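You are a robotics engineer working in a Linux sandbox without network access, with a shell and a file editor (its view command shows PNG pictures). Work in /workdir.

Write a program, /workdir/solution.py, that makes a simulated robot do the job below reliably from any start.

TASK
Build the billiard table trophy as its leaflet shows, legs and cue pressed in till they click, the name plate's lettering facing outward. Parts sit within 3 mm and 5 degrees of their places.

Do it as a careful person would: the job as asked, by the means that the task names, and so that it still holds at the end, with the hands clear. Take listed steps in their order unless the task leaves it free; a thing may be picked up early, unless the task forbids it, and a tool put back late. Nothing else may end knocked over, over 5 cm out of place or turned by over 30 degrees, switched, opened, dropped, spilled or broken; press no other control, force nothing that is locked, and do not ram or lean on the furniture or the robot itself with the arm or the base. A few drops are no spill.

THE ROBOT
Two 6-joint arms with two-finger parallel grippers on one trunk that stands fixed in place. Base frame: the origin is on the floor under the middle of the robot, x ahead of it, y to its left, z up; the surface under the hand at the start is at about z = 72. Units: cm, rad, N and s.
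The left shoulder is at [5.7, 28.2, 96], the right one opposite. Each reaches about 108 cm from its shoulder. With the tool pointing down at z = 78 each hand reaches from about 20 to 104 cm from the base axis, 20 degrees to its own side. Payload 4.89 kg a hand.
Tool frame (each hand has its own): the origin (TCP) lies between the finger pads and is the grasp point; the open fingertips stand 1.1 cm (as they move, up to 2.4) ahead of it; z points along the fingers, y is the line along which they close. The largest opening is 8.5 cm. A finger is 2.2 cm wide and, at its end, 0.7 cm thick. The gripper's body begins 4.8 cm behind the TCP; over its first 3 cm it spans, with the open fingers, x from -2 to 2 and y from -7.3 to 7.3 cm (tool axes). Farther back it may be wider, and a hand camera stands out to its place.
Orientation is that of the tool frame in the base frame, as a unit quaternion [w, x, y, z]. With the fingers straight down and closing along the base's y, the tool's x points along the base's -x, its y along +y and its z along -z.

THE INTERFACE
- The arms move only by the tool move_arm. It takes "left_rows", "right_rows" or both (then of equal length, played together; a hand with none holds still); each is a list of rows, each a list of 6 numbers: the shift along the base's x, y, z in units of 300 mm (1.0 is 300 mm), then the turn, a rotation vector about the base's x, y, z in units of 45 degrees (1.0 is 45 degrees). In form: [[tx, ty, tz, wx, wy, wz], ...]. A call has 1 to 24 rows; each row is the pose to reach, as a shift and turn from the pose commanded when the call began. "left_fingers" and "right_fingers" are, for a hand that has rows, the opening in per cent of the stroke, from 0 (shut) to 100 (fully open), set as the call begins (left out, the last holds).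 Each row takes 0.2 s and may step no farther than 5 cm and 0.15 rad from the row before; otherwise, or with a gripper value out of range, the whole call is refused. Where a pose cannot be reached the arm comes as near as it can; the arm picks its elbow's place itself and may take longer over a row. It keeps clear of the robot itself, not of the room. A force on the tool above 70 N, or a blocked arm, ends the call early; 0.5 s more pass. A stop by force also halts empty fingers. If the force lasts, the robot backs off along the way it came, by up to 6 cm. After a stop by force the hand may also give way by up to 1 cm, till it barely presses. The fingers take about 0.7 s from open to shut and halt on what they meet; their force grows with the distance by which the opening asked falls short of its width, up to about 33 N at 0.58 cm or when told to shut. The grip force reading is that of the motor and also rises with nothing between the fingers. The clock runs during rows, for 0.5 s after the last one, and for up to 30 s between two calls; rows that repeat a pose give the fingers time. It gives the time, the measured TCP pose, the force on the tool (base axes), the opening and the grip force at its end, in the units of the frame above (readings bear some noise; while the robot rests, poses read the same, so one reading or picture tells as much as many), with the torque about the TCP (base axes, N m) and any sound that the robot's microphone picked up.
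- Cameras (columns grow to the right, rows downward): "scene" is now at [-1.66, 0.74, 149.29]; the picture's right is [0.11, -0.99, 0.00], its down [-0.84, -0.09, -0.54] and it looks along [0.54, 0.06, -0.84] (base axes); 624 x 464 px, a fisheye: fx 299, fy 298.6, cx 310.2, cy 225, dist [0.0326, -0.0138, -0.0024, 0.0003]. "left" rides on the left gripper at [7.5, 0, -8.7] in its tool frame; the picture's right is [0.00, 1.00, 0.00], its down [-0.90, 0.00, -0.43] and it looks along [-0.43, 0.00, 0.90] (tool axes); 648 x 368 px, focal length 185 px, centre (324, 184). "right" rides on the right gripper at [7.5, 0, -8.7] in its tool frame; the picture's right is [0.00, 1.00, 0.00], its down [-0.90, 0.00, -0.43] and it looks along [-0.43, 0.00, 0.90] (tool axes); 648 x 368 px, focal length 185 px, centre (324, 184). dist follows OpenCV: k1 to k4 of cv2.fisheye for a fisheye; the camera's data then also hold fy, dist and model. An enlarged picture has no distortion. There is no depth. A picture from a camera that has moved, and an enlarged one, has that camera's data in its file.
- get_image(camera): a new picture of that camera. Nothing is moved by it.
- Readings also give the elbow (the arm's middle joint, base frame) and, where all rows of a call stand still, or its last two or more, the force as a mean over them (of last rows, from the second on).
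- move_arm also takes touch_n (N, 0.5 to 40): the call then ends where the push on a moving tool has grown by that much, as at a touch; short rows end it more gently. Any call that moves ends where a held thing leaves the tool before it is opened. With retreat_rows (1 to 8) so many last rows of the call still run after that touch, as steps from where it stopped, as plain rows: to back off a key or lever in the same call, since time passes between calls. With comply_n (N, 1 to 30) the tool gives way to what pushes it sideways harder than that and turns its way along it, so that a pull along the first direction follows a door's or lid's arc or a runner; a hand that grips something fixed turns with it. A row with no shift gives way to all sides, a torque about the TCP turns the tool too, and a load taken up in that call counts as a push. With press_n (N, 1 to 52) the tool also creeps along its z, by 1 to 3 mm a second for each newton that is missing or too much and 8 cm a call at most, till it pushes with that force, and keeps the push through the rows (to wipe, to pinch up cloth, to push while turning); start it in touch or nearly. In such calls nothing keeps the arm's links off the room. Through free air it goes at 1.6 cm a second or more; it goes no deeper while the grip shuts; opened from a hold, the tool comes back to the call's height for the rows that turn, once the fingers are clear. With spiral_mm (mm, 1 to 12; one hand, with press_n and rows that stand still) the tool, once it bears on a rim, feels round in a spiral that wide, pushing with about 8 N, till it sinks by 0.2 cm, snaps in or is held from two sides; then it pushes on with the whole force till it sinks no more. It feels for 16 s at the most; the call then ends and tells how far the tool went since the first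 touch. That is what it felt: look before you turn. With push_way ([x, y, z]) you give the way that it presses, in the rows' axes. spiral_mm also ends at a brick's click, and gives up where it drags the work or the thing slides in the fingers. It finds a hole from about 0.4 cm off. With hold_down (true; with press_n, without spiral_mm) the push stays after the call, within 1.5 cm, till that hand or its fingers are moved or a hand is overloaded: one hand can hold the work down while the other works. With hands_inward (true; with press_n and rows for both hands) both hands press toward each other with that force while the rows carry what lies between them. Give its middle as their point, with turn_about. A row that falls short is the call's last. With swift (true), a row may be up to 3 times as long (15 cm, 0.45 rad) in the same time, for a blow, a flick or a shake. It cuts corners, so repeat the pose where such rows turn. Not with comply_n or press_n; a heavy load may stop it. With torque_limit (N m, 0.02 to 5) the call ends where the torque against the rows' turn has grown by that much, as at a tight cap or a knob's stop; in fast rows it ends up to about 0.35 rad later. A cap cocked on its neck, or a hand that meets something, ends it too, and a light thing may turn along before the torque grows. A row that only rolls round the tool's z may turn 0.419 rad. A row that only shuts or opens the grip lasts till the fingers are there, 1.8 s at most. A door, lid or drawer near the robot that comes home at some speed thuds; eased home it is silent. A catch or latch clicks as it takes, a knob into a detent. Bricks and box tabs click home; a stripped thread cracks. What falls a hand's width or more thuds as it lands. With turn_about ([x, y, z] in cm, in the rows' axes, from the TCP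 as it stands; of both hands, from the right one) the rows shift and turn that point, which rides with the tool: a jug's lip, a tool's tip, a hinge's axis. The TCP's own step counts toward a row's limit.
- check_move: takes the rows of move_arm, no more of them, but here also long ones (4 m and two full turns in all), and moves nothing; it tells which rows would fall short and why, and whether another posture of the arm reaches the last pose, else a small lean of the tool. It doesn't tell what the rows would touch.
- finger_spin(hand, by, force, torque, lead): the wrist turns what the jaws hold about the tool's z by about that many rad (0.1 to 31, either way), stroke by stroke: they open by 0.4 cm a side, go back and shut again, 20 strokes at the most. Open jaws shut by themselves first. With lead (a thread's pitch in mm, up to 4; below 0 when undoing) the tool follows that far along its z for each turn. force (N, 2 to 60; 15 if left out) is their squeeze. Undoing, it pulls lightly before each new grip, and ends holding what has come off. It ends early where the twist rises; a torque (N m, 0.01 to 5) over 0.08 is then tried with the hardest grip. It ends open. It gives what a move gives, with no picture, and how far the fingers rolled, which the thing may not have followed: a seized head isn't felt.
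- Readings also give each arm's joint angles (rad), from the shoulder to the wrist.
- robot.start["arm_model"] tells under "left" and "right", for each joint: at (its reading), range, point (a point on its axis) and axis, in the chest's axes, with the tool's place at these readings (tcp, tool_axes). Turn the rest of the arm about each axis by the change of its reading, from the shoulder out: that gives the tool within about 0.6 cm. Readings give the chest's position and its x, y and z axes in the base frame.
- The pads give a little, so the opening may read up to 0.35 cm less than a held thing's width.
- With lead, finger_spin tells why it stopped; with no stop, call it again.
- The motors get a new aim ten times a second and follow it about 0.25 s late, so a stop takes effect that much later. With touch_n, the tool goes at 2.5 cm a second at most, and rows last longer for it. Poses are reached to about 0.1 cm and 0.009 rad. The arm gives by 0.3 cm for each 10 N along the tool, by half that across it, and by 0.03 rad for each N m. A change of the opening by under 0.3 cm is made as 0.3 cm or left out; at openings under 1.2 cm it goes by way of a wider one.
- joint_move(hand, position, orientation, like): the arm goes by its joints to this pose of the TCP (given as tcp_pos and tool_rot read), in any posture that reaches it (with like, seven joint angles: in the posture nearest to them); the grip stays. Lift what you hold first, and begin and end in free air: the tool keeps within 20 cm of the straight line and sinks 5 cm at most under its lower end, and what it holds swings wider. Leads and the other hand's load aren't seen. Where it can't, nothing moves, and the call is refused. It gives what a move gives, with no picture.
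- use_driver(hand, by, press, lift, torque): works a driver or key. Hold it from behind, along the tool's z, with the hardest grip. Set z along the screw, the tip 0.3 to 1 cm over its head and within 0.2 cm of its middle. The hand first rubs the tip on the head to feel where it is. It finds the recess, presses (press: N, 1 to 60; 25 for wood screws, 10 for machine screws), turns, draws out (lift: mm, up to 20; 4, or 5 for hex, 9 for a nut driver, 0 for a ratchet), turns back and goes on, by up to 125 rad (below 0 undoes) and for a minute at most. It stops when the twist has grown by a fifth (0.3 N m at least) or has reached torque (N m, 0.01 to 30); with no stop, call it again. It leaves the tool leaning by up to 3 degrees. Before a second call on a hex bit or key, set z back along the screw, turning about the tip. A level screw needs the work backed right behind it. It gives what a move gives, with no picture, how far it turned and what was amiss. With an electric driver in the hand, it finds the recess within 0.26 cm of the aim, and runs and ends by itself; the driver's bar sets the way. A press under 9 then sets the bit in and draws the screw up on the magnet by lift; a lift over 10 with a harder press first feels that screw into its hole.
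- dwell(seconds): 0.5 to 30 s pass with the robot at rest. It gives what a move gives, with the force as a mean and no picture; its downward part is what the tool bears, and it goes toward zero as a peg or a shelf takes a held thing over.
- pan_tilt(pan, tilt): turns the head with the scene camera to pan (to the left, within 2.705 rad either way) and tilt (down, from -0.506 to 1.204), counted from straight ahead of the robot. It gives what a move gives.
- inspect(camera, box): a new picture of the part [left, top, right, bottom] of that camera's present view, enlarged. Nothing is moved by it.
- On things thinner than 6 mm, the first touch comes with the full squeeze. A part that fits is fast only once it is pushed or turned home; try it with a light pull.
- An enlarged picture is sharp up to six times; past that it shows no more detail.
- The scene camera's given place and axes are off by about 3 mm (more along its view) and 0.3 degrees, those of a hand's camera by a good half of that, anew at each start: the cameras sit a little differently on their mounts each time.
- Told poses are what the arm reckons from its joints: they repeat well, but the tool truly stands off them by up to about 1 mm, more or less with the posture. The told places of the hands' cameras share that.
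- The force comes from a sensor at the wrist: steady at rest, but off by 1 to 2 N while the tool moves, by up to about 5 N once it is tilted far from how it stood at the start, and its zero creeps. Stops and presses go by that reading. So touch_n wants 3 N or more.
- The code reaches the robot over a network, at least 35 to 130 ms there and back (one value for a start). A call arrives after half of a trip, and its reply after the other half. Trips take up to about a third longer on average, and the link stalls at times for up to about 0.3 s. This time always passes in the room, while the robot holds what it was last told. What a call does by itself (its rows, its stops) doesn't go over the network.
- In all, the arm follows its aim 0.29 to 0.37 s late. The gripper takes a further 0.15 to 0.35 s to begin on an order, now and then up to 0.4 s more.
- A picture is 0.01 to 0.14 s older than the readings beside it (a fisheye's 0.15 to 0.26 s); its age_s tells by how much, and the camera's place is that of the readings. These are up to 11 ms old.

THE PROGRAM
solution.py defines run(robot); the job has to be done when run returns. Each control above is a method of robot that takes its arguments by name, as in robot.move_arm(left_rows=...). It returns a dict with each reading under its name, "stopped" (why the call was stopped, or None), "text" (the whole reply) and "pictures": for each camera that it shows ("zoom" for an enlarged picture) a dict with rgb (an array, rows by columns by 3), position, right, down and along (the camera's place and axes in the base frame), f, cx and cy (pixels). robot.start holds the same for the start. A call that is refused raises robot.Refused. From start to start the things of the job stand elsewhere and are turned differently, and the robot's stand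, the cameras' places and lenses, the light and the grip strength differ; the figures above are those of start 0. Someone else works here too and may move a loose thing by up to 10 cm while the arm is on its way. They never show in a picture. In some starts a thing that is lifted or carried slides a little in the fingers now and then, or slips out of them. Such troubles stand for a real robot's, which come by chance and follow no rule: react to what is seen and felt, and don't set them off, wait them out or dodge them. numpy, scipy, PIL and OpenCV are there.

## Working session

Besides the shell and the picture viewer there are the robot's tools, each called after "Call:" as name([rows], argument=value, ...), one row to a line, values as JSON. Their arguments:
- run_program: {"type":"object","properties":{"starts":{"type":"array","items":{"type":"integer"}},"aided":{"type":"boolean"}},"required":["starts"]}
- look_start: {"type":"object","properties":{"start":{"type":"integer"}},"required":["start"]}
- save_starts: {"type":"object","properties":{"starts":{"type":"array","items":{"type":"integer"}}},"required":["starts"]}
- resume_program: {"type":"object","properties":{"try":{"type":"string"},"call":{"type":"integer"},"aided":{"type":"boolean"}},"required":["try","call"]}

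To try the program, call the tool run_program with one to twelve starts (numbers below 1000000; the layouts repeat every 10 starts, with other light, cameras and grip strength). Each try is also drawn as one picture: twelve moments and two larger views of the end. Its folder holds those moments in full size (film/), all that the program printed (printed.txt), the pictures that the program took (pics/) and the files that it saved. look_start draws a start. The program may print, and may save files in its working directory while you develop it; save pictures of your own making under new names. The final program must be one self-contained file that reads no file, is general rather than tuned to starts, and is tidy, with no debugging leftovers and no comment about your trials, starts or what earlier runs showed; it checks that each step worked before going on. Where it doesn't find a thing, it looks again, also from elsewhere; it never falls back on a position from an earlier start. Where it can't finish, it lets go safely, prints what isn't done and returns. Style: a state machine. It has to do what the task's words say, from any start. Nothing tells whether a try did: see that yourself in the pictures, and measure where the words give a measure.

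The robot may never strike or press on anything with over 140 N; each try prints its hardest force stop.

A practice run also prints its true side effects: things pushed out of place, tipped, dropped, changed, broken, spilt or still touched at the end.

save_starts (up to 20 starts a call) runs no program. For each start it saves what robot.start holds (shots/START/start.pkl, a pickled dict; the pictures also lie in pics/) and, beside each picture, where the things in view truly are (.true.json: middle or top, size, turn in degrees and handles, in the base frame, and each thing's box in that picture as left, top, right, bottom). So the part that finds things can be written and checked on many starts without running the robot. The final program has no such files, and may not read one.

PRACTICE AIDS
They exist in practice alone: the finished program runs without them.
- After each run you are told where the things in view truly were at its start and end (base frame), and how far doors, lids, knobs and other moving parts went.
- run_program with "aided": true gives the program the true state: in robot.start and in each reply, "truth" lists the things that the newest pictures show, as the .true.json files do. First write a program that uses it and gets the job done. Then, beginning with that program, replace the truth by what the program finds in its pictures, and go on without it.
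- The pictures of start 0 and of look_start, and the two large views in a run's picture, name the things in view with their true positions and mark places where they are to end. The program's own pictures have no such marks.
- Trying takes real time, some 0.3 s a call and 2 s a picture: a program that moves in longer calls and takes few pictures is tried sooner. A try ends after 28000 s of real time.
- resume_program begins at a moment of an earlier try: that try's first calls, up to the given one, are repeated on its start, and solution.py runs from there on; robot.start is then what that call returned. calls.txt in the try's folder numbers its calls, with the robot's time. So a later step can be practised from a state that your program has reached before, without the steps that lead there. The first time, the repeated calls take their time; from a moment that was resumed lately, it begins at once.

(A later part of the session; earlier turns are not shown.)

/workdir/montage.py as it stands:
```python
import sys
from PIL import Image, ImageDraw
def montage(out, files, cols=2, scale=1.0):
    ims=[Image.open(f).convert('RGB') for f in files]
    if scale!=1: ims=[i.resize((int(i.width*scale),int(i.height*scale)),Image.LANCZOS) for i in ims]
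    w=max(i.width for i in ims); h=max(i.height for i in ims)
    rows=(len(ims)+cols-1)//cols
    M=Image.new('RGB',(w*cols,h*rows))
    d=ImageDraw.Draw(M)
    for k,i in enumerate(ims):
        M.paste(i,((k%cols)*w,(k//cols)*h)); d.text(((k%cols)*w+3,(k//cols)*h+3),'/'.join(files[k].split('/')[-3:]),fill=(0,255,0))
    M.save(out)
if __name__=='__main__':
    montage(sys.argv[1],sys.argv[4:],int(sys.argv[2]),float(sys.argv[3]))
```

View /workdir/v/a.png

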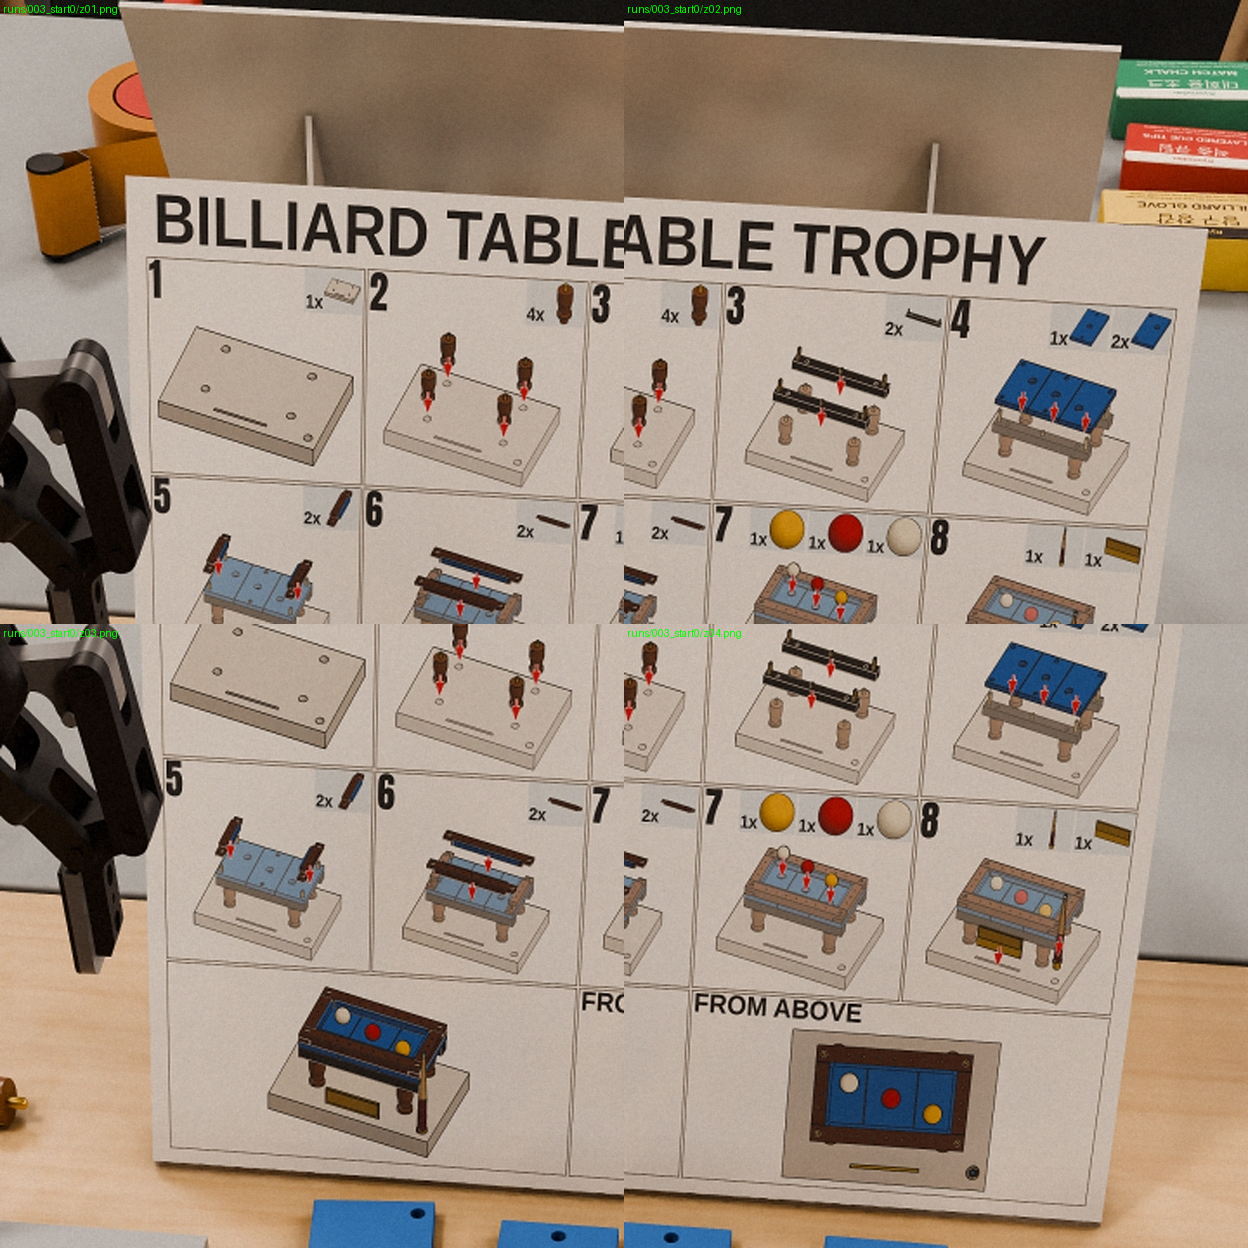

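View /workdir/v/b.png

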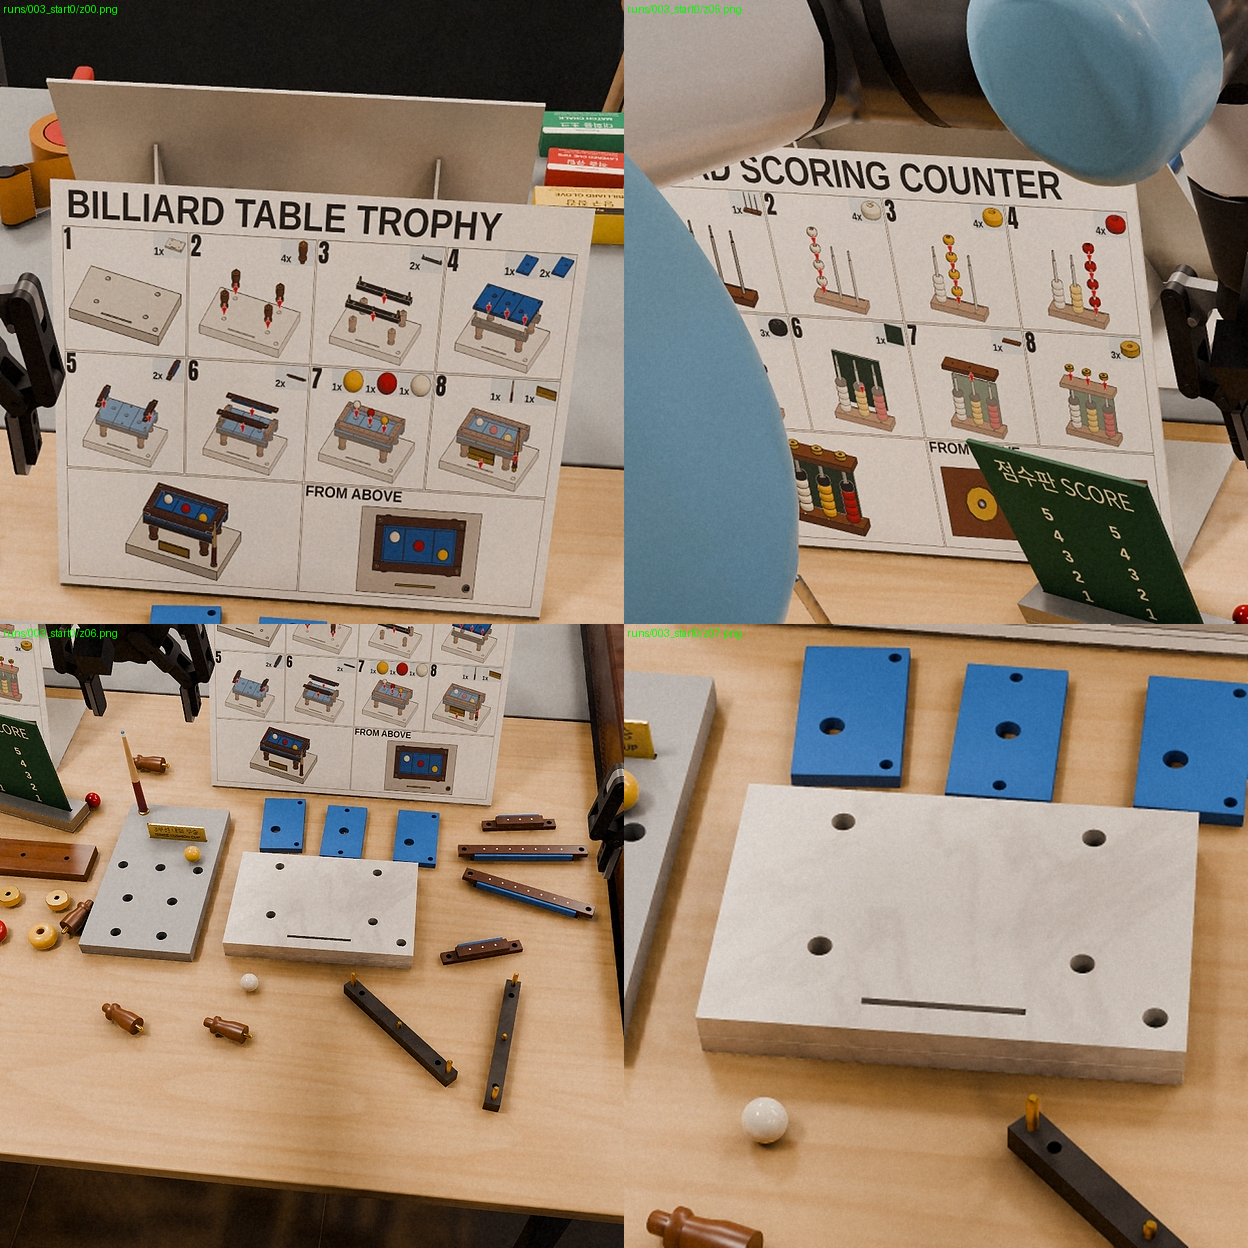

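View /workdir/v/c.png

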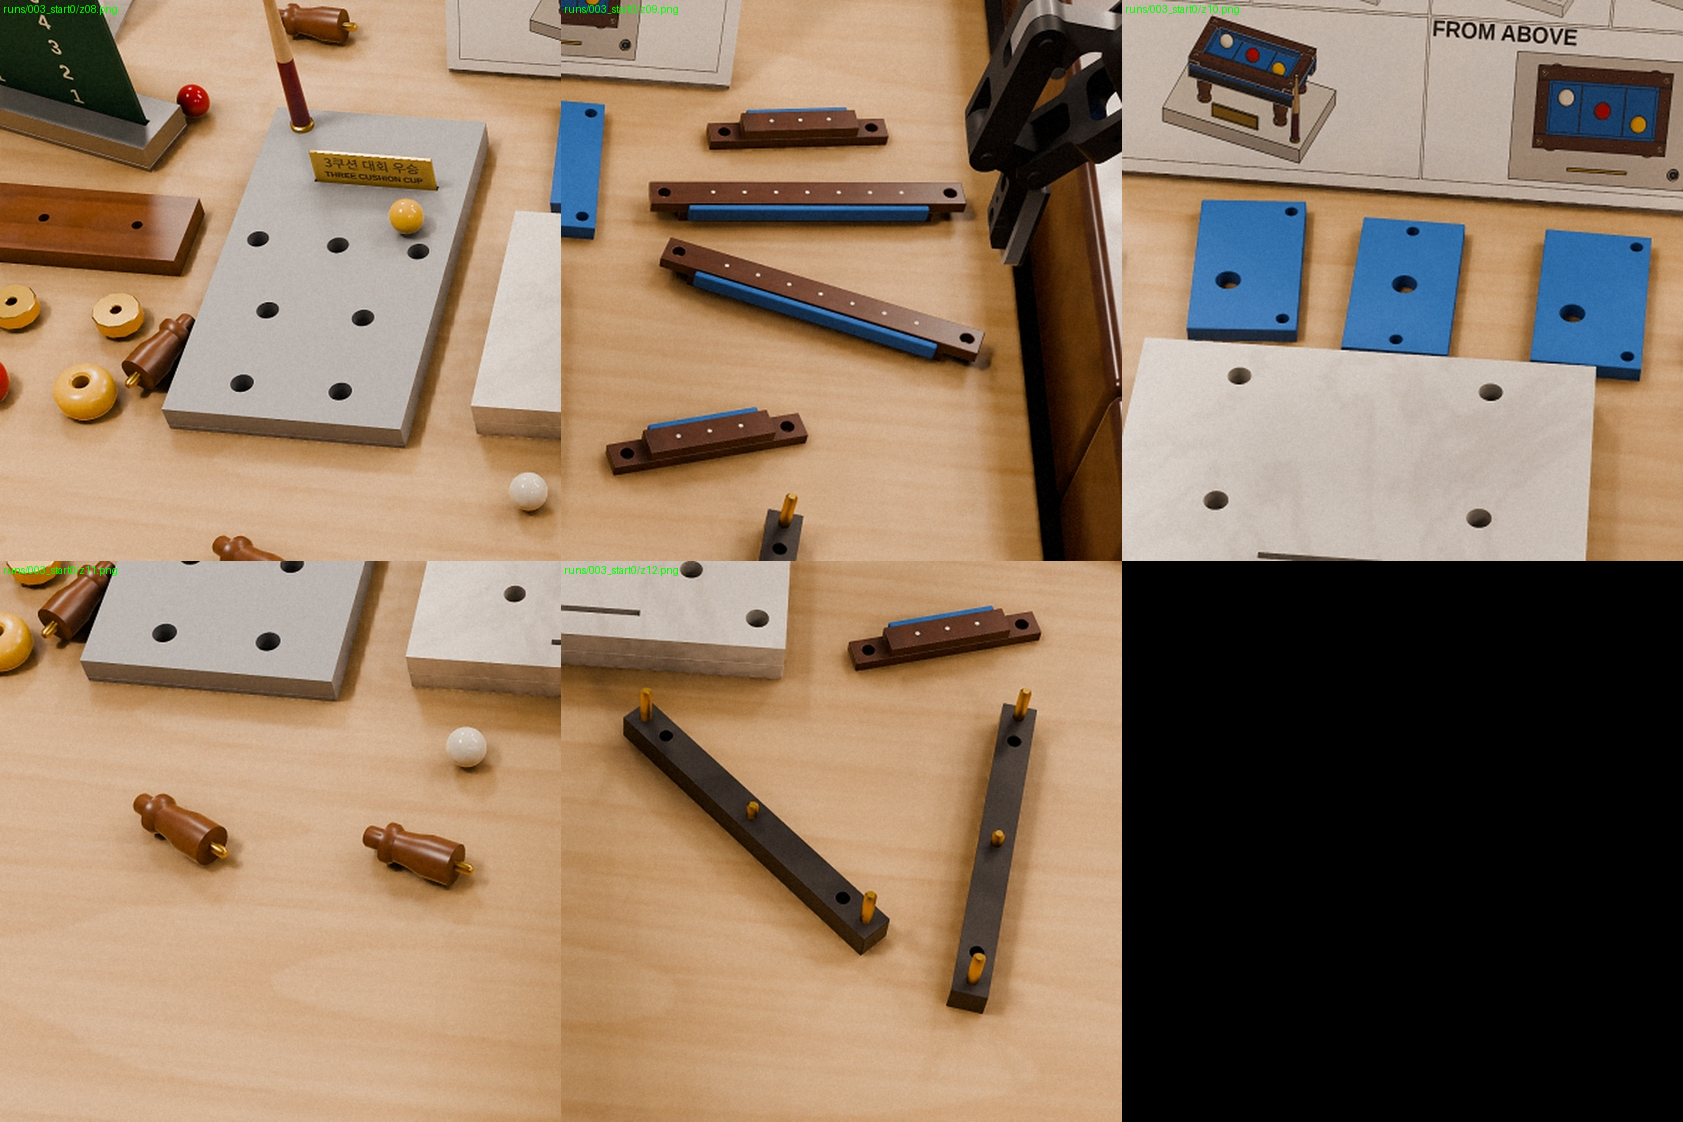

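```bash
cd /workdir; python3 - <<'EOF'
import json,pickle
for s in range(10):
    T={}
    for c in ['scene','left','right']:
        d=json.load(open(f'shots/{s}/pics/000_{c}.true.json'))
        for t in d['things']:
            T[(t['name'],tuple(t['centre']))]=t
    st=pickle.load(open(f'shots/{s}/start.pkl','rb'))
    print('== start',s, st['left_tcp_pos'],st['right_tcp_pos'],st['head pan, tilt'],st['chest position'], [k for k in d if k not in ('things','time_s')])
    for k in sorted(T):
        t=T[k]; print('  ',t['name'][:14],t['centre'],t['yaw'],t['tilt'], t['size'] if s==0 or 'cue' in t['name'] else '', [ (a,t[a]) for a in t if a not in ('name','centre','yaw','tilt','size','box','foot_top_z')] or '')
EOF
```

```text
== start 0 [66.12, 27.48, 103.64] [51.65, -21.88, 101.03] [0.106, 0.998] [-0.0, 0.01, 96.0] []
   brass name pla [79.8, 32.5, 74.3] -90.0 0 [8.0, 0.3, 3.8] 
   end slate [85.1, -0.7, 72.4] -91.0 0 [6.0, 10.6, 0.9] 
   end slate [85.8, 18.6, 72.4] -85.0 0 [6.0, 10.6, 0.9] 
   long cushion r [75.2, -16.2, 72.7] -108.0 0 [18.0, 2.2, 1.4] 
   long cushion r [83.2, -15.6, 72.7] -84.0 0 [18.0, 2.2, 1.4] 
   marble trophy  [69.5, 10.7, 73.3] -89.0 0 [24.0, 16.4, 2.6] 
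   middle slate [85.0, 9.7, 72.4] -90.0 0 [5.8, 10.6, 0.9] 
   pinned trophy  [50.9, -12.8, 73.9] 172.0 0 [18.0, 1.8, 3.8] 
   pinned trophy  [51.3, -0.5, 73.9] 47.0 0 [18.0, 1.8, 3.8] 
   red trophy bal [87.3, 47.1, 73.1] -170.0 0 [2.2, 2.2, 2.2] 
   short cushion  [65.1, -10.2, 72.7] -162.0 0 [2.0, 10.6, 1.4] 
   short cushion  [89.7, -15.3, 72.7] -171.0 0 [2.0, 10.6, 1.4] 
   turned trophy  [49.3, 32.4, 73.1] 145.0 89 [2.3, 2.3, 6.2] 
   turned trophy  [64.4, 42.7, 73.1] 62.0 89 [2.3, 2.3, 6.2] 
   white trophy b [56.3, 18.4, 73.1] 32.0 0 [2.2, 2.2, 2.2] 
   yellow trophy  [75.9, 29.5, 74.9] -114.0 0 [2.2, 2.2, 2.2] 
== start 1 [70.96, 31.12, 102.44] [66.82, -19.13, 96.42] [-0.15, 0.824] [0.0, -0.0, 96.0] []
   brass name pla [79.8, 27.5, 74.3] -90.0 0  
   end slate [83.9, 14.9, 72.4] -101.0 0  
   end slate [86.0, -7.8, 72.4] -81.0 0  
   long cushion r [70.7, -19.4, 72.7] -99.0 0  
   long cushion r [75.9, -19.5, 72.7] -90.0 0  
   marble trophy  [67.2, 4.8, 73.3] -93.0 0  
   middle slate [85.6, 2.6, 72.4] -86.0 0  
   pinned trophy  [47.7, -2.8, 73.9] 87.0 0  
   pinned trophy  [60.8, -21.0, 73.9] 114.0 0  
   red trophy bal [60.0, 20.3, 73.1] 163.0 0  
   short cushion  [82.1, -21.8, 72.7] -171.0 0  
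   short cushion  [89.2, -22.3, 72.7] 173.0 0  
   turned trophy  [89.7, 21.7, 73.1] -90.0 89  
   turned trophy  [91.7, 32.1, 73.1] -71.0 89  
   white trophy b [79.1, 3.6, 73.1] 110.0 0  
   yellow trophy  [77.5, 35.0, 74.9] 6.0 0  
== start 2 [72.51, 34.74, 97.56] [60.44, -27.11, 98.27] [0.138, 0.773] [-0.0, -0.0, 96.0] []
   brass name pla [77.6, 20.8, 74.3] -90.0 0  
   end slate [79.3, 8.7, 72.4] -100.0 0  
   end slate [80.1, -12.1, 72.4] -91.0 0  
   long cushion r [63.8, -26.2, 72.7] -91.0 0  
   long cushion r [70.1, -25.6, 72.7] -99.0 0  
   marble trophy  [63.2, -0.3, 73.3] -90.0 0  
   middle slate [79.8, -2.5, 72.4] -88.0 0  
   pinned trophy  [42.4, -0.3, 73.9] -103.0 0  
   pinned trophy  [50.2, -25.2, 73.9] -80.0 0  
   red trophy bal [83.6, -5.0, 74.0] 117.0 0  
   short cushion  [76.8, -26.4, 72.7] 10.0 0  
   short cushion  [86.9, -27.9, 72.7] 164.0 0  
   turned trophy  [36.9, 14.7, 73.1] 136.0 89  
   turned trophy  [45.2, 14.4, 73.1] 90.0 89  
   turned trophy  [73.9, 8.1, 74.0] -96.0 89  
   white trophy b [77.4, 27.7, 74.9] 39.0 1  
== start 3 [70.34, 35.59, 104.35] [56.7, -22.38, 104.13] [-0.18, 1.012] [0.0, 0.0, 96.0] []
   brass name pla [80.1, 25.0, 74.3] -90.0 0  
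   end slate [83.6, -5.5, 72.4] 177.0 0  
   end slate [85.3, 12.5, 72.4] -91.0 0  
   long cushion r [71.4, -19.7, 72.7] -93.0 0  
   long cushion r [75.9, -19.5, 72.7] -90.0 0  
   marble trophy  [68.2, 4.7, 73.3] -90.0 0  
   middle slate [85.0, 4.7, 72.4] -90.0 0  
   pinned trophy  [45.4, -8.2, 73.9] 62.0 0  
   pinned trophy  [64.1, -19.3, 73.9] -75.0 0  
   red trophy bal [86.0, 11.5, 74.0] -140.0 0  
   short cushion  [84.2, -16.9, 72.7] 69.0 0  
   short cushion  [85.3, -26.6, 72.7] -154.0 0  
   turned trophy  [54.8, 21.2, 73.1] -180.0 89  
   turned trophy  [56.3, 6.0, 73.1] -53.0 89  
   white trophy b [90.4, 13.7, 74.0] 67.0 142  
   yellow trophy  [79.5, 37.1, 73.1] 178.0 0  
== start 4 [64.73, 24.92, 97.67] [66.16, -30.35, 104.69] [-0.079, 1.079] [-0.01, 0.0, 95.99] []
   brass name pla [84.8, 22.5, 74.3] -90.0 0  
   end slate [90.0, 8.9, 72.4] -90.0 0  
   end slate [90.1, -12.7, 72.4] -86.0 0  
   long cushion r [48.6, -14.0, 72.7] -162.0 0  
   long cushion r [81.0, -26.0, 72.7] -96.0 0  
   marble trophy  [74.2, -0.3, 73.3] -89.0 0  
   middle slate [90.2, -2.8, 72.4] -88.0 0  
   pinned trophy  [65.5, -24.5, 73.9] -90.0 0  
   pinned trophy  [71.8, -25.7, 73.9] 80.0 0  
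   red trophy bal [93.1, 17.9, 73.1] 135.0 0  
   short cushion  [54.7, -26.9, 72.7] -11.0 0  
   short cushion  [88.4, -28.7, 72.7] 6.0 0  
   turned trophy  [52.2, 13.2, 73.1] -174.0 89  
   turned trophy  [53.4, 4.0, 73.1] 176.0 89  
   white trophy b [62.6, 17.9, 73.1] -125.0 0  
   yellow trophy  [90.8, 3.2, 73.1] 98.0 126  
== start 5 [57.72, 38.63, 101.59] [62.41, -14.14, 96.77] [-0.122, 1.012] [0.01, 0.01, 96.0] []
   brass name pla [91.4, 32.8, 74.3] -85.0 0  
   end slate [95.0, 0.5, 72.4] -90.0 0  
   end slate [95.8, 18.8, 72.4] -85.0 0  
   long cushion r [80.4, -16.9, 72.7] -91.0 0  
   long cushion r [86.7, -15.2, 72.7] -91.0 0  
   marble trophy  [79.1, 10.9, 73.3] -86.0 0  
   middle slate [95.4, 8.2, 72.4] -88.0 0  
   pinned trophy  [53.9, -2.2, 73.9] 28.0 0  
   pinned trophy  [66.1, -12.0, 73.9] 11.0 0  
   red trophy bal [60.1, 20.0, 73.1] -30.0 0  
   short cushion  [69.2, -20.1, 72.7] -91.0 0  
   short cushion  [95.9, -10.0, 72.7] 66.0 0  
   turned trophy  [62.0, 12.3, 73.1] 94.0 89  
   turned trophy  [73.3, 35.6, 75.7] -85.0 0  
   white trophy b [103.4, 37.0, 73.1] -10.0 0  
   yellow trophy  [83.1, 26.9, 74.9] -17.0 0  
== start 6 [58.18, 17.76, 98.07] [68.7, -27.77, 102.27] [-0.389, 1.112] [-0.0, 0.0, 96.0] []
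   brass name pla [79.8, 22.5, 74.3] -90.0 0  
   end slate [83.9, 7.8, 72.4] -94.0 0  
   end slate [84.5, -10.2, 72.4] 75.0 0  
   long cushion r [71.6, -25.0, 72.7] -91.0 0  
   long cushion r [75.6, -25.5, 72.7] -90.0 0  
   marble trophy  [68.2, -0.3, 73.3] -90.0 0  
   middle slate [85.3, -0.7, 72.4] -91.0 0  
   pinned trophy  [47.8, -18.8, 73.9] -26.0 0  
   pinned trophy  [65.1, -26.2, 73.9] -93.0 0  
   red trophy bal [51.3, 12.6, 73.1] 83.0 0  
   short cushion  [80.6, -23.1, 72.7] -3.0 0  
   short cushion  [91.3, -31.3, 72.7] 126.0 0  
   turned trophy  [57.2, 18.8, 73.1] 138.0 89  
   turned trophy  [96.1, 25.9, 73.1] -16.0 89  
   white trophy b [81.7, -8.7, 74.0] -37.0 77  
   yellow trophy  [75.4, 25.8, 74.9] -118.0 1  
== start 7 [69.97, 20.52, 97.14] [58.5, -26.02, 101.1] [0.044, 1.023] [0.02, -0.0, 96.01] []
   brass name pla [79.8, 17.5, 74.3] -90.0 0  
   end slate [84.4, -15.8, 72.4] 155.0 0  
   end slate [85.8, 3.7, 72.4] -91.0 0  
   long cushion r [41.3, -10.4, 72.7] -50.0 0  
   long cushion r [73.4, -30.0, 72.7] 72.0 0  
   marble trophy  [68.2, -5.3, 73.3] -90.0 0  
   middle slate [84.1, -4.9, 72.4] -87.0 0  
   pinned trophy  [59.9, -27.9, 73.9] -92.0 0  
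   pinned trophy  [64.8, -29.4, 73.9] -81.0 0  
   red trophy bal [88.6, 29.0, 73.1] -129.0 0  
   short cushion  [80.1, -28.8, 72.7] -2.0 0  
   short cushion  [94.0, -32.1, 72.7] 87.0 0  
   turned trophy  [66.3, 8.9, 73.1] -111.0 89  
   turned trophy  [91.8, 22.1, 73.1] 89.0 89  
   white trophy b [78.5, -9.0, 73.1] 92.0 140  
   yellow trophy  [51.8, 3.3, 73.1] 90.0 0  
== start 8 [64.76, 38.82, 98.54] [53.33, -17.32, 100.24] [0.208, 0.995] [-0.01, -0.01, 96.0] []
   brass name pla [79.8, 27.5, 74.3] -90.0 0  
   end slate [85.1, -8.5, 72.4] -86.0 0  
   end slate [86.1, 15.8, 72.4] -88.0 0  
   long cushion r [66.4, -18.5, 72.7] -87.0 0  
   long cushion r [73.0, -18.3, 72.7] -84.0 0  
   marble trophy  [68.2, 4.7, 73.3] -90.0 0  
   middle slate [84.8, 4.7, 72.4] -84.0 0  
   pinned trophy  [53.4, -7.5, 73.9] 84.0 0  
   pinned trophy  [54.4, -19.6, 73.9] -180.0 0  
   red trophy bal [83.9, 2.6, 74.0] 122.0 0  
   short cushion  [83.8, -26.5, 72.7] 64.0 0  
   short cushion  [96.4, -22.1, 72.7] -86.0 0  
   turned trophy  [50.0, 9.8, 73.1] -49.0 89  
   turned trophy  [50.9, 17.1, 73.1] 16.0 89  
   white trophy b [53.4, 38.8, 73.1] -92.0 0  
   yellow trophy  [79.1, 43.9, 73.1] -160.0 56  
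== start 9 [55.92, 25.62, 99.08] [52.29, -20.08, 105.09] [0.466, 0.782] [0.02, 0.01, 96.01] []
   brass name pla [89.3, 27.0, 74.3] -90.0 0  
   end slate [58.4, 3.1, 72.4] -134.0 0  
   end slate [95.0, 13.9, 72.4] -90.0 0  
   long cushion r [78.5, -21.4, 72.7] -92.0 0  
   long cushion r [86.4, -21.1, 72.7] -95.0 0  
   marble trophy  [78.7, 5.4, 73.3] -92.0 0  
   middle slate [94.8, 2.8, 72.4] -87.0 0  
   pinned trophy  [63.0, -17.0, 73.9] -148.0 0  
   pinned trophy  [74.3, -20.0, 73.9] -90.0 0  
   red trophy bal [98.3, 22.5, 73.1] 7.0 0  
   short cushion  [94.9, -7.7, 72.7] 165.0 0  
   short cushion  [97.6, -22.1, 72.7] -158.0 0  
   turned trophy  [63.4, -2.5, 73.1] -48.0 89  
   turned trophy  [71.6, 31.4, 75.7] -90.0 0  
   white trophy b [62.3, 29.3, 73.1] 155.0 0  
   yellow trophy  [61.9, 19.4, 73.1] 58.0 0  
```

```bash
cd /workdir; cat > solution.py <<'EOF'
import numpy as np, json
from PIL import Image
def save(r, name, cam='zoom'):
    p = r['pictures'][cam]
    Image.fromarray(p['rgb']).save(name + '.png')
def run(robot):
    s = robot.start
    L = np.array(s['left_tcp_pos']); R = np.array(s['right_tcp_pos'])
    dl = np.array([40, 62, 112]) - L; dr = np.array([40, -62, 112]) - R
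    n = 16
    r = robot.move_arm(left_rows=[list(dl*(i+1)/n/30)+[0,0,0] for i in range(n)], right_rows=[list(dr*(i+1)/n/30)+[0,0,0] for i in range(n)])
    print(r['text']); print(r['pictures'].keys())
    r = robot.pan_tilt(pan=0.08, tilt=0.82)
    print(r['text']); print(r['pictures'].keys())
    print([t['name'] for t in r['truth']])
    for i, b in enumerate([[180,110,440,330],[190,140,330,280],[300,140,440,280]]):
        r = robot.inspect(camera='scene', box=b)
        save(r, 'z%02d' % i)
        print([t['name'] for t in r['truth']])
EOF
```

```text
(no output)
```

Call:
run_program(starts=[1], aided=true)

```text
start 1: the program ran to its end; ended at 6 s after 5 calls; force stops 0; side effects: none; picture: runs/004_start1/film.png
truly, at the start (base frame, cm): marble trophy plinth middle [67.2, 4.8, 73.3], turned -93.0 degrees; pinned trophy beam middle [47.7, -2.8, 73.9], turned 87.0 degrees; end slate middle [83.9, 14.9, 72.4], turned -101.0 degrees; short cushion rail middle [89.2, -22.3, 72.7], turned 173.0 degrees; long cushion rail middle [70.7, -19.4, 72.7], turned -99.0 degrees; pinned trophy beam middle [60.8, -21.0, 73.9], turned 114.0 degrees; end slate middle [86.0, -7.8, 72.4], turned -81.0 degrees; short cushion rail middle [82.1, -21.8, 72.7], turned -171.0 degrees; long cushion rail middle [75.9, -19.5, 72.7], turned -90.0 degrees; middle slate middle [85.6, 2.6, 72.4], turned -86.0 degrees; white trophy ball middle [79.1, 3.6, 73.1], turned 110.0 degrees; red trophy ball middle [60.0, 20.3, 73.1], turned 163.0 degrees; yellow trophy ball middle [77.5, 35.0, 74.9], turned 6.0 degrees; brass name plate middle [79.8, 27.5, 74.3], turned -90.0 degrees; turned trophy leg middle [89.7, 21.7, 73.1], turned -90.0 degrees; turned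 trophy leg middle [91.7, 32.1, 73.1], turned -71.0 degrees
truly, at the end (base frame, cm): marble trophy plinth middle [67.2, 4.8, 73.3], turned -93.0 degrees; pinned trophy beam middle [47.7, -2.8, 73.9], turned 87.0 degrees; end slate middle [83.9, 14.9, 72.4], turned -101.0 degrees; short cushion rail middle [89.2, -22.3, 72.7], turned 173.0 degrees; long cushion rail middle [70.7, -19.4, 72.7], turned -99.0 degrees; pinned trophy beam middle [60.8, -21.0, 73.9], turned 114.0 degrees; end slate middle [86.0, -7.8, 72.4], turned -81.0 degrees; short cushion rail middle [82.1, -21.8, 72.7], turned -171.0 degrees; long cushion rail middle [75.9, -19.5, 72.7], turned -90.0 degrees; middle slate middle [85.6, 2.6, 72.4], turned -86.0 degrees; white trophy ball middle [79.1, 3.6, 73.1], turned 110.0 degrees; red trophy ball middle [60.0, 20.3, 73.1], turned 163.0 degrees; yellow trophy ball middle [77.5, 35.0, 74.9], turned 6.0 degrees; brass name plate middle [79.8, 27.5, 74.3], turned -90.0 degrees; turned trophy leg middle [89.7, 21.7, 73.1], turned -90.0 degrees; turned trophy leg middle [91.7, 32.1, 73.1], turned -71.0 degrees
: [0.3, 0.5, 0.2]
right_torque: [-0.07, 0.05, 0.01]
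right_gripper_width: 8.53
right_grasp_force: 0.1
right_joint angles: [-0.881, -0.291, 0.0, 1.876, 1.585, 1.566, -0.881]
right_elbow: [-1.21, -32.11, 136.71]
left joints allow a turn about the tool's z of: [2.094, -3.84]
right joints allow a turn about the tool's z of: [3.84, -2.094]
chest position: [0.0, -0.0, 96.0]
chest axes: [[1.0, 0.0, 0.0], [0.0, 1.0, 0.0], [0.0, 0.0, 1.0]]
head pan, tilt: [-0.15, 0.824]
dict_keys([])
time_s: 5.2
left_tcp_pos: [40.01, 61.96, 112.0]
left_tool_rot: [0.0, 0.0, 1.0, 0.0]
left_ft_force: [0.3, 0.1, -0.6]
left_torque: [-0.01, 0.03, 0.0]
left_gripper_width: 8.53
left_grasp_force: 0.1
left_joint angles: [-0.878, -0.288, 0.0, 1.873, 1.585, 1.571, -0.878]
left_elbow: [-1.2, 32.29, 136.71]
right_tcp_pos: [40.0, -61.97, 111.97]
right_tool_rot: [0.001, 0.0, 1.0, 0.0]
right_ft_force: [0.4, 0.5, 0.2]
right_torque: [-0.08, 0.05, 0.0]
right_gripper_width: 8.53
right_grasp_force: 0.1
right_joint angles: [-0.878, -0.29, 0.0, 1.874, 1.587, 1.569, -0.88]
right_elbow: [-1.18, -32.21, 136.7]
chest position: [0.0, -0.0, 96.0]
chest axes: [[1.0, 0.0, 0.0], [0.0, 1.0, 0.0], [0.0, 0.0, 1.0]]
head pan, tilt: [0.08, 0.819]
dict_keys([])
['marble trophy plinth', 'pinned trophy beam', 'end slate', 'short cushion rail', 'long cushion rail', 'pinned trophy beam', 'end slate', 'short cushion rail', 'long cushion rail', 'middle slate', 'white trophy ball', 'red trophy ball', 'yellow trophy ball', 'brass name plate', 'turned trophy leg', 'turned trophy leg']
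['marble trophy plinth', 'pinned trophy beam', 'end slate', 'short cushion rail', 'long cushion rail', 'pinned trophy beam', 'end slate', 'short cushion rail', 'long cushion rail', 'middle slate', 'white trophy ball', 'red trophy ball', 'yellow trophy ball', 'brass name plate', 'turned trophy leg', 'turned trophy leg']
['marble trophy plinth', 'pinned trophy beam', 'end slate', 'short cushion rail', 'long cushion rail', 'pinned trophy beam', 'end slate', 'short cushion rail', 'long cushion rail', 'middle slate', 'white trophy ball', 'red trophy ball', 'yellow trophy ball', 'brass name plate', 'turned trophy leg', 'turned trophy leg']
['marble trophy plinth', 'pinned trophy beam', 'end slate', 'short cushion rail', 'long cushion rail', 'pinned trophy beam', 'end slate', 'short cushion rail', 'long cushion rail', 'middle slate', 'white trophy ball', 'red trophy ball', 'yellow trophy ball', 'brass name plate', 'turned trophy leg', 'turned trophy leg']
```

```bash
cd /workdir; head -20 runs/004_start1/printed.txt; R=runs/004_start1; python3 montage.py v/a.png 3 1 $R/z00.png $R/z01.png $R/z02.png; sed -i "s/print(\[t\['name'\] for t in r\['truth'\]\])/pass/; s/print(r\['text'\]); print(r\['pictures'\].keys())/pass/" solution.py
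```

```text
time_s: 3.9
left_tcp_pos: [40.01, 61.96, 112.01]
left_tool_rot: [0.001, 0.0, 1.0, -0.001]
left_ft_force: [0.4, -0.1, -0.6]
left_torque: [0.02, 0.07, 0.01]
left_gripper_width: 8.53
left_grasp_force: 0.0
left_joint angles: [-0.88, -0.29, 0.0, 1.874, 1.585, 1.567, -0.88]
left_elbow: [-1.21, 32.2, 136.7]
right_tcp_pos: [39.97, -61.99, 111.97]
right_tool_rot: [0.002, 0.0, 1.0, 0.001]
right_ft_force: [0.3, 0.5, 0.2]
right_torque: [-0.07, 0.05, 0.01]
right_gripper_width: 8.53
right_grasp_force: 0.1
right_joint angles: [-0.881, -0.291, 0.0, 1.876, 1.585, 1.566, -0.881]
right_elbow: [-1.21, -32.11, 136.71]
left joints allow a turn about the tool's z of: [2.094, -3.84]
right joints allow a turn about the tool's z of: [3.84, -2.094]
chest position: [0.0, -0.0, 96.0]
```

View /workdir/v/a.png

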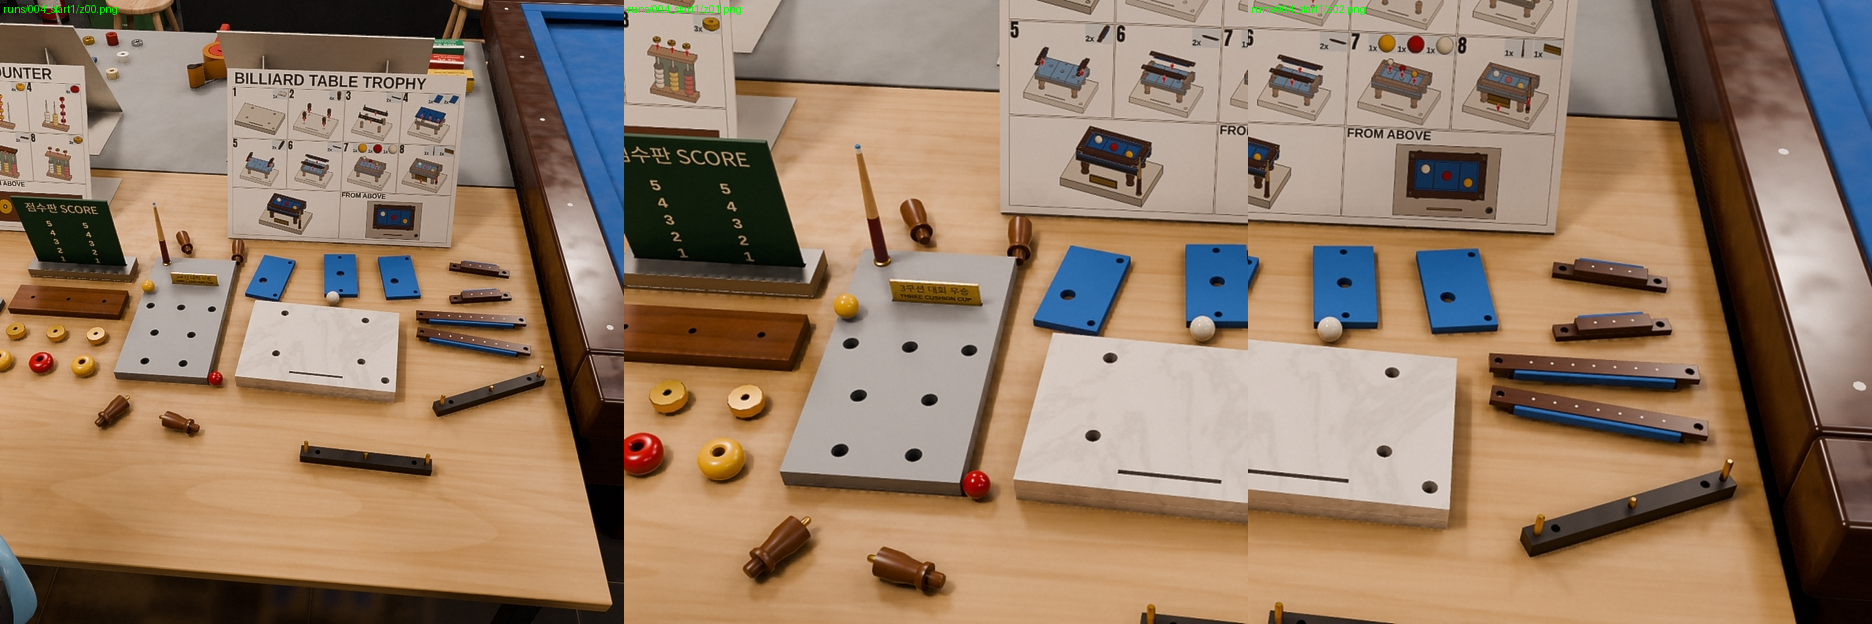

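```bash
cd /workdir; cat > solution.py <<'EOF'
import numpy as np, json
def run(robot):
    s = robot.start
    L = np.array(s['left_tcp_pos']); R = np.array(s['right_tcp_pos'])
    dl = np.array([40, 62, 112]) - L; dr = np.array([40, -62, 112]) - R
    n = 16
    r = robot.move_arm(left_rows=[list(dl*(i+1)/n/30)+[0,0,0] for i in range(n)], right_rows=[list(dr*(i+1)/n/30)+[0,0,0] for i in range(n)])
    r = robot.pan_tilt(pan=0.08, tilt=0.82)
    robot.get_image(camera='scene')
    robot.inspect(camera='scene', box=[190,110,430,350])
    for y in (135, 225):
        for x in (175, 265, 355):
            robot.inspect(camera='scene', box=[x, y, x+104, y+104])
EOF
```

```text
(no output)
```

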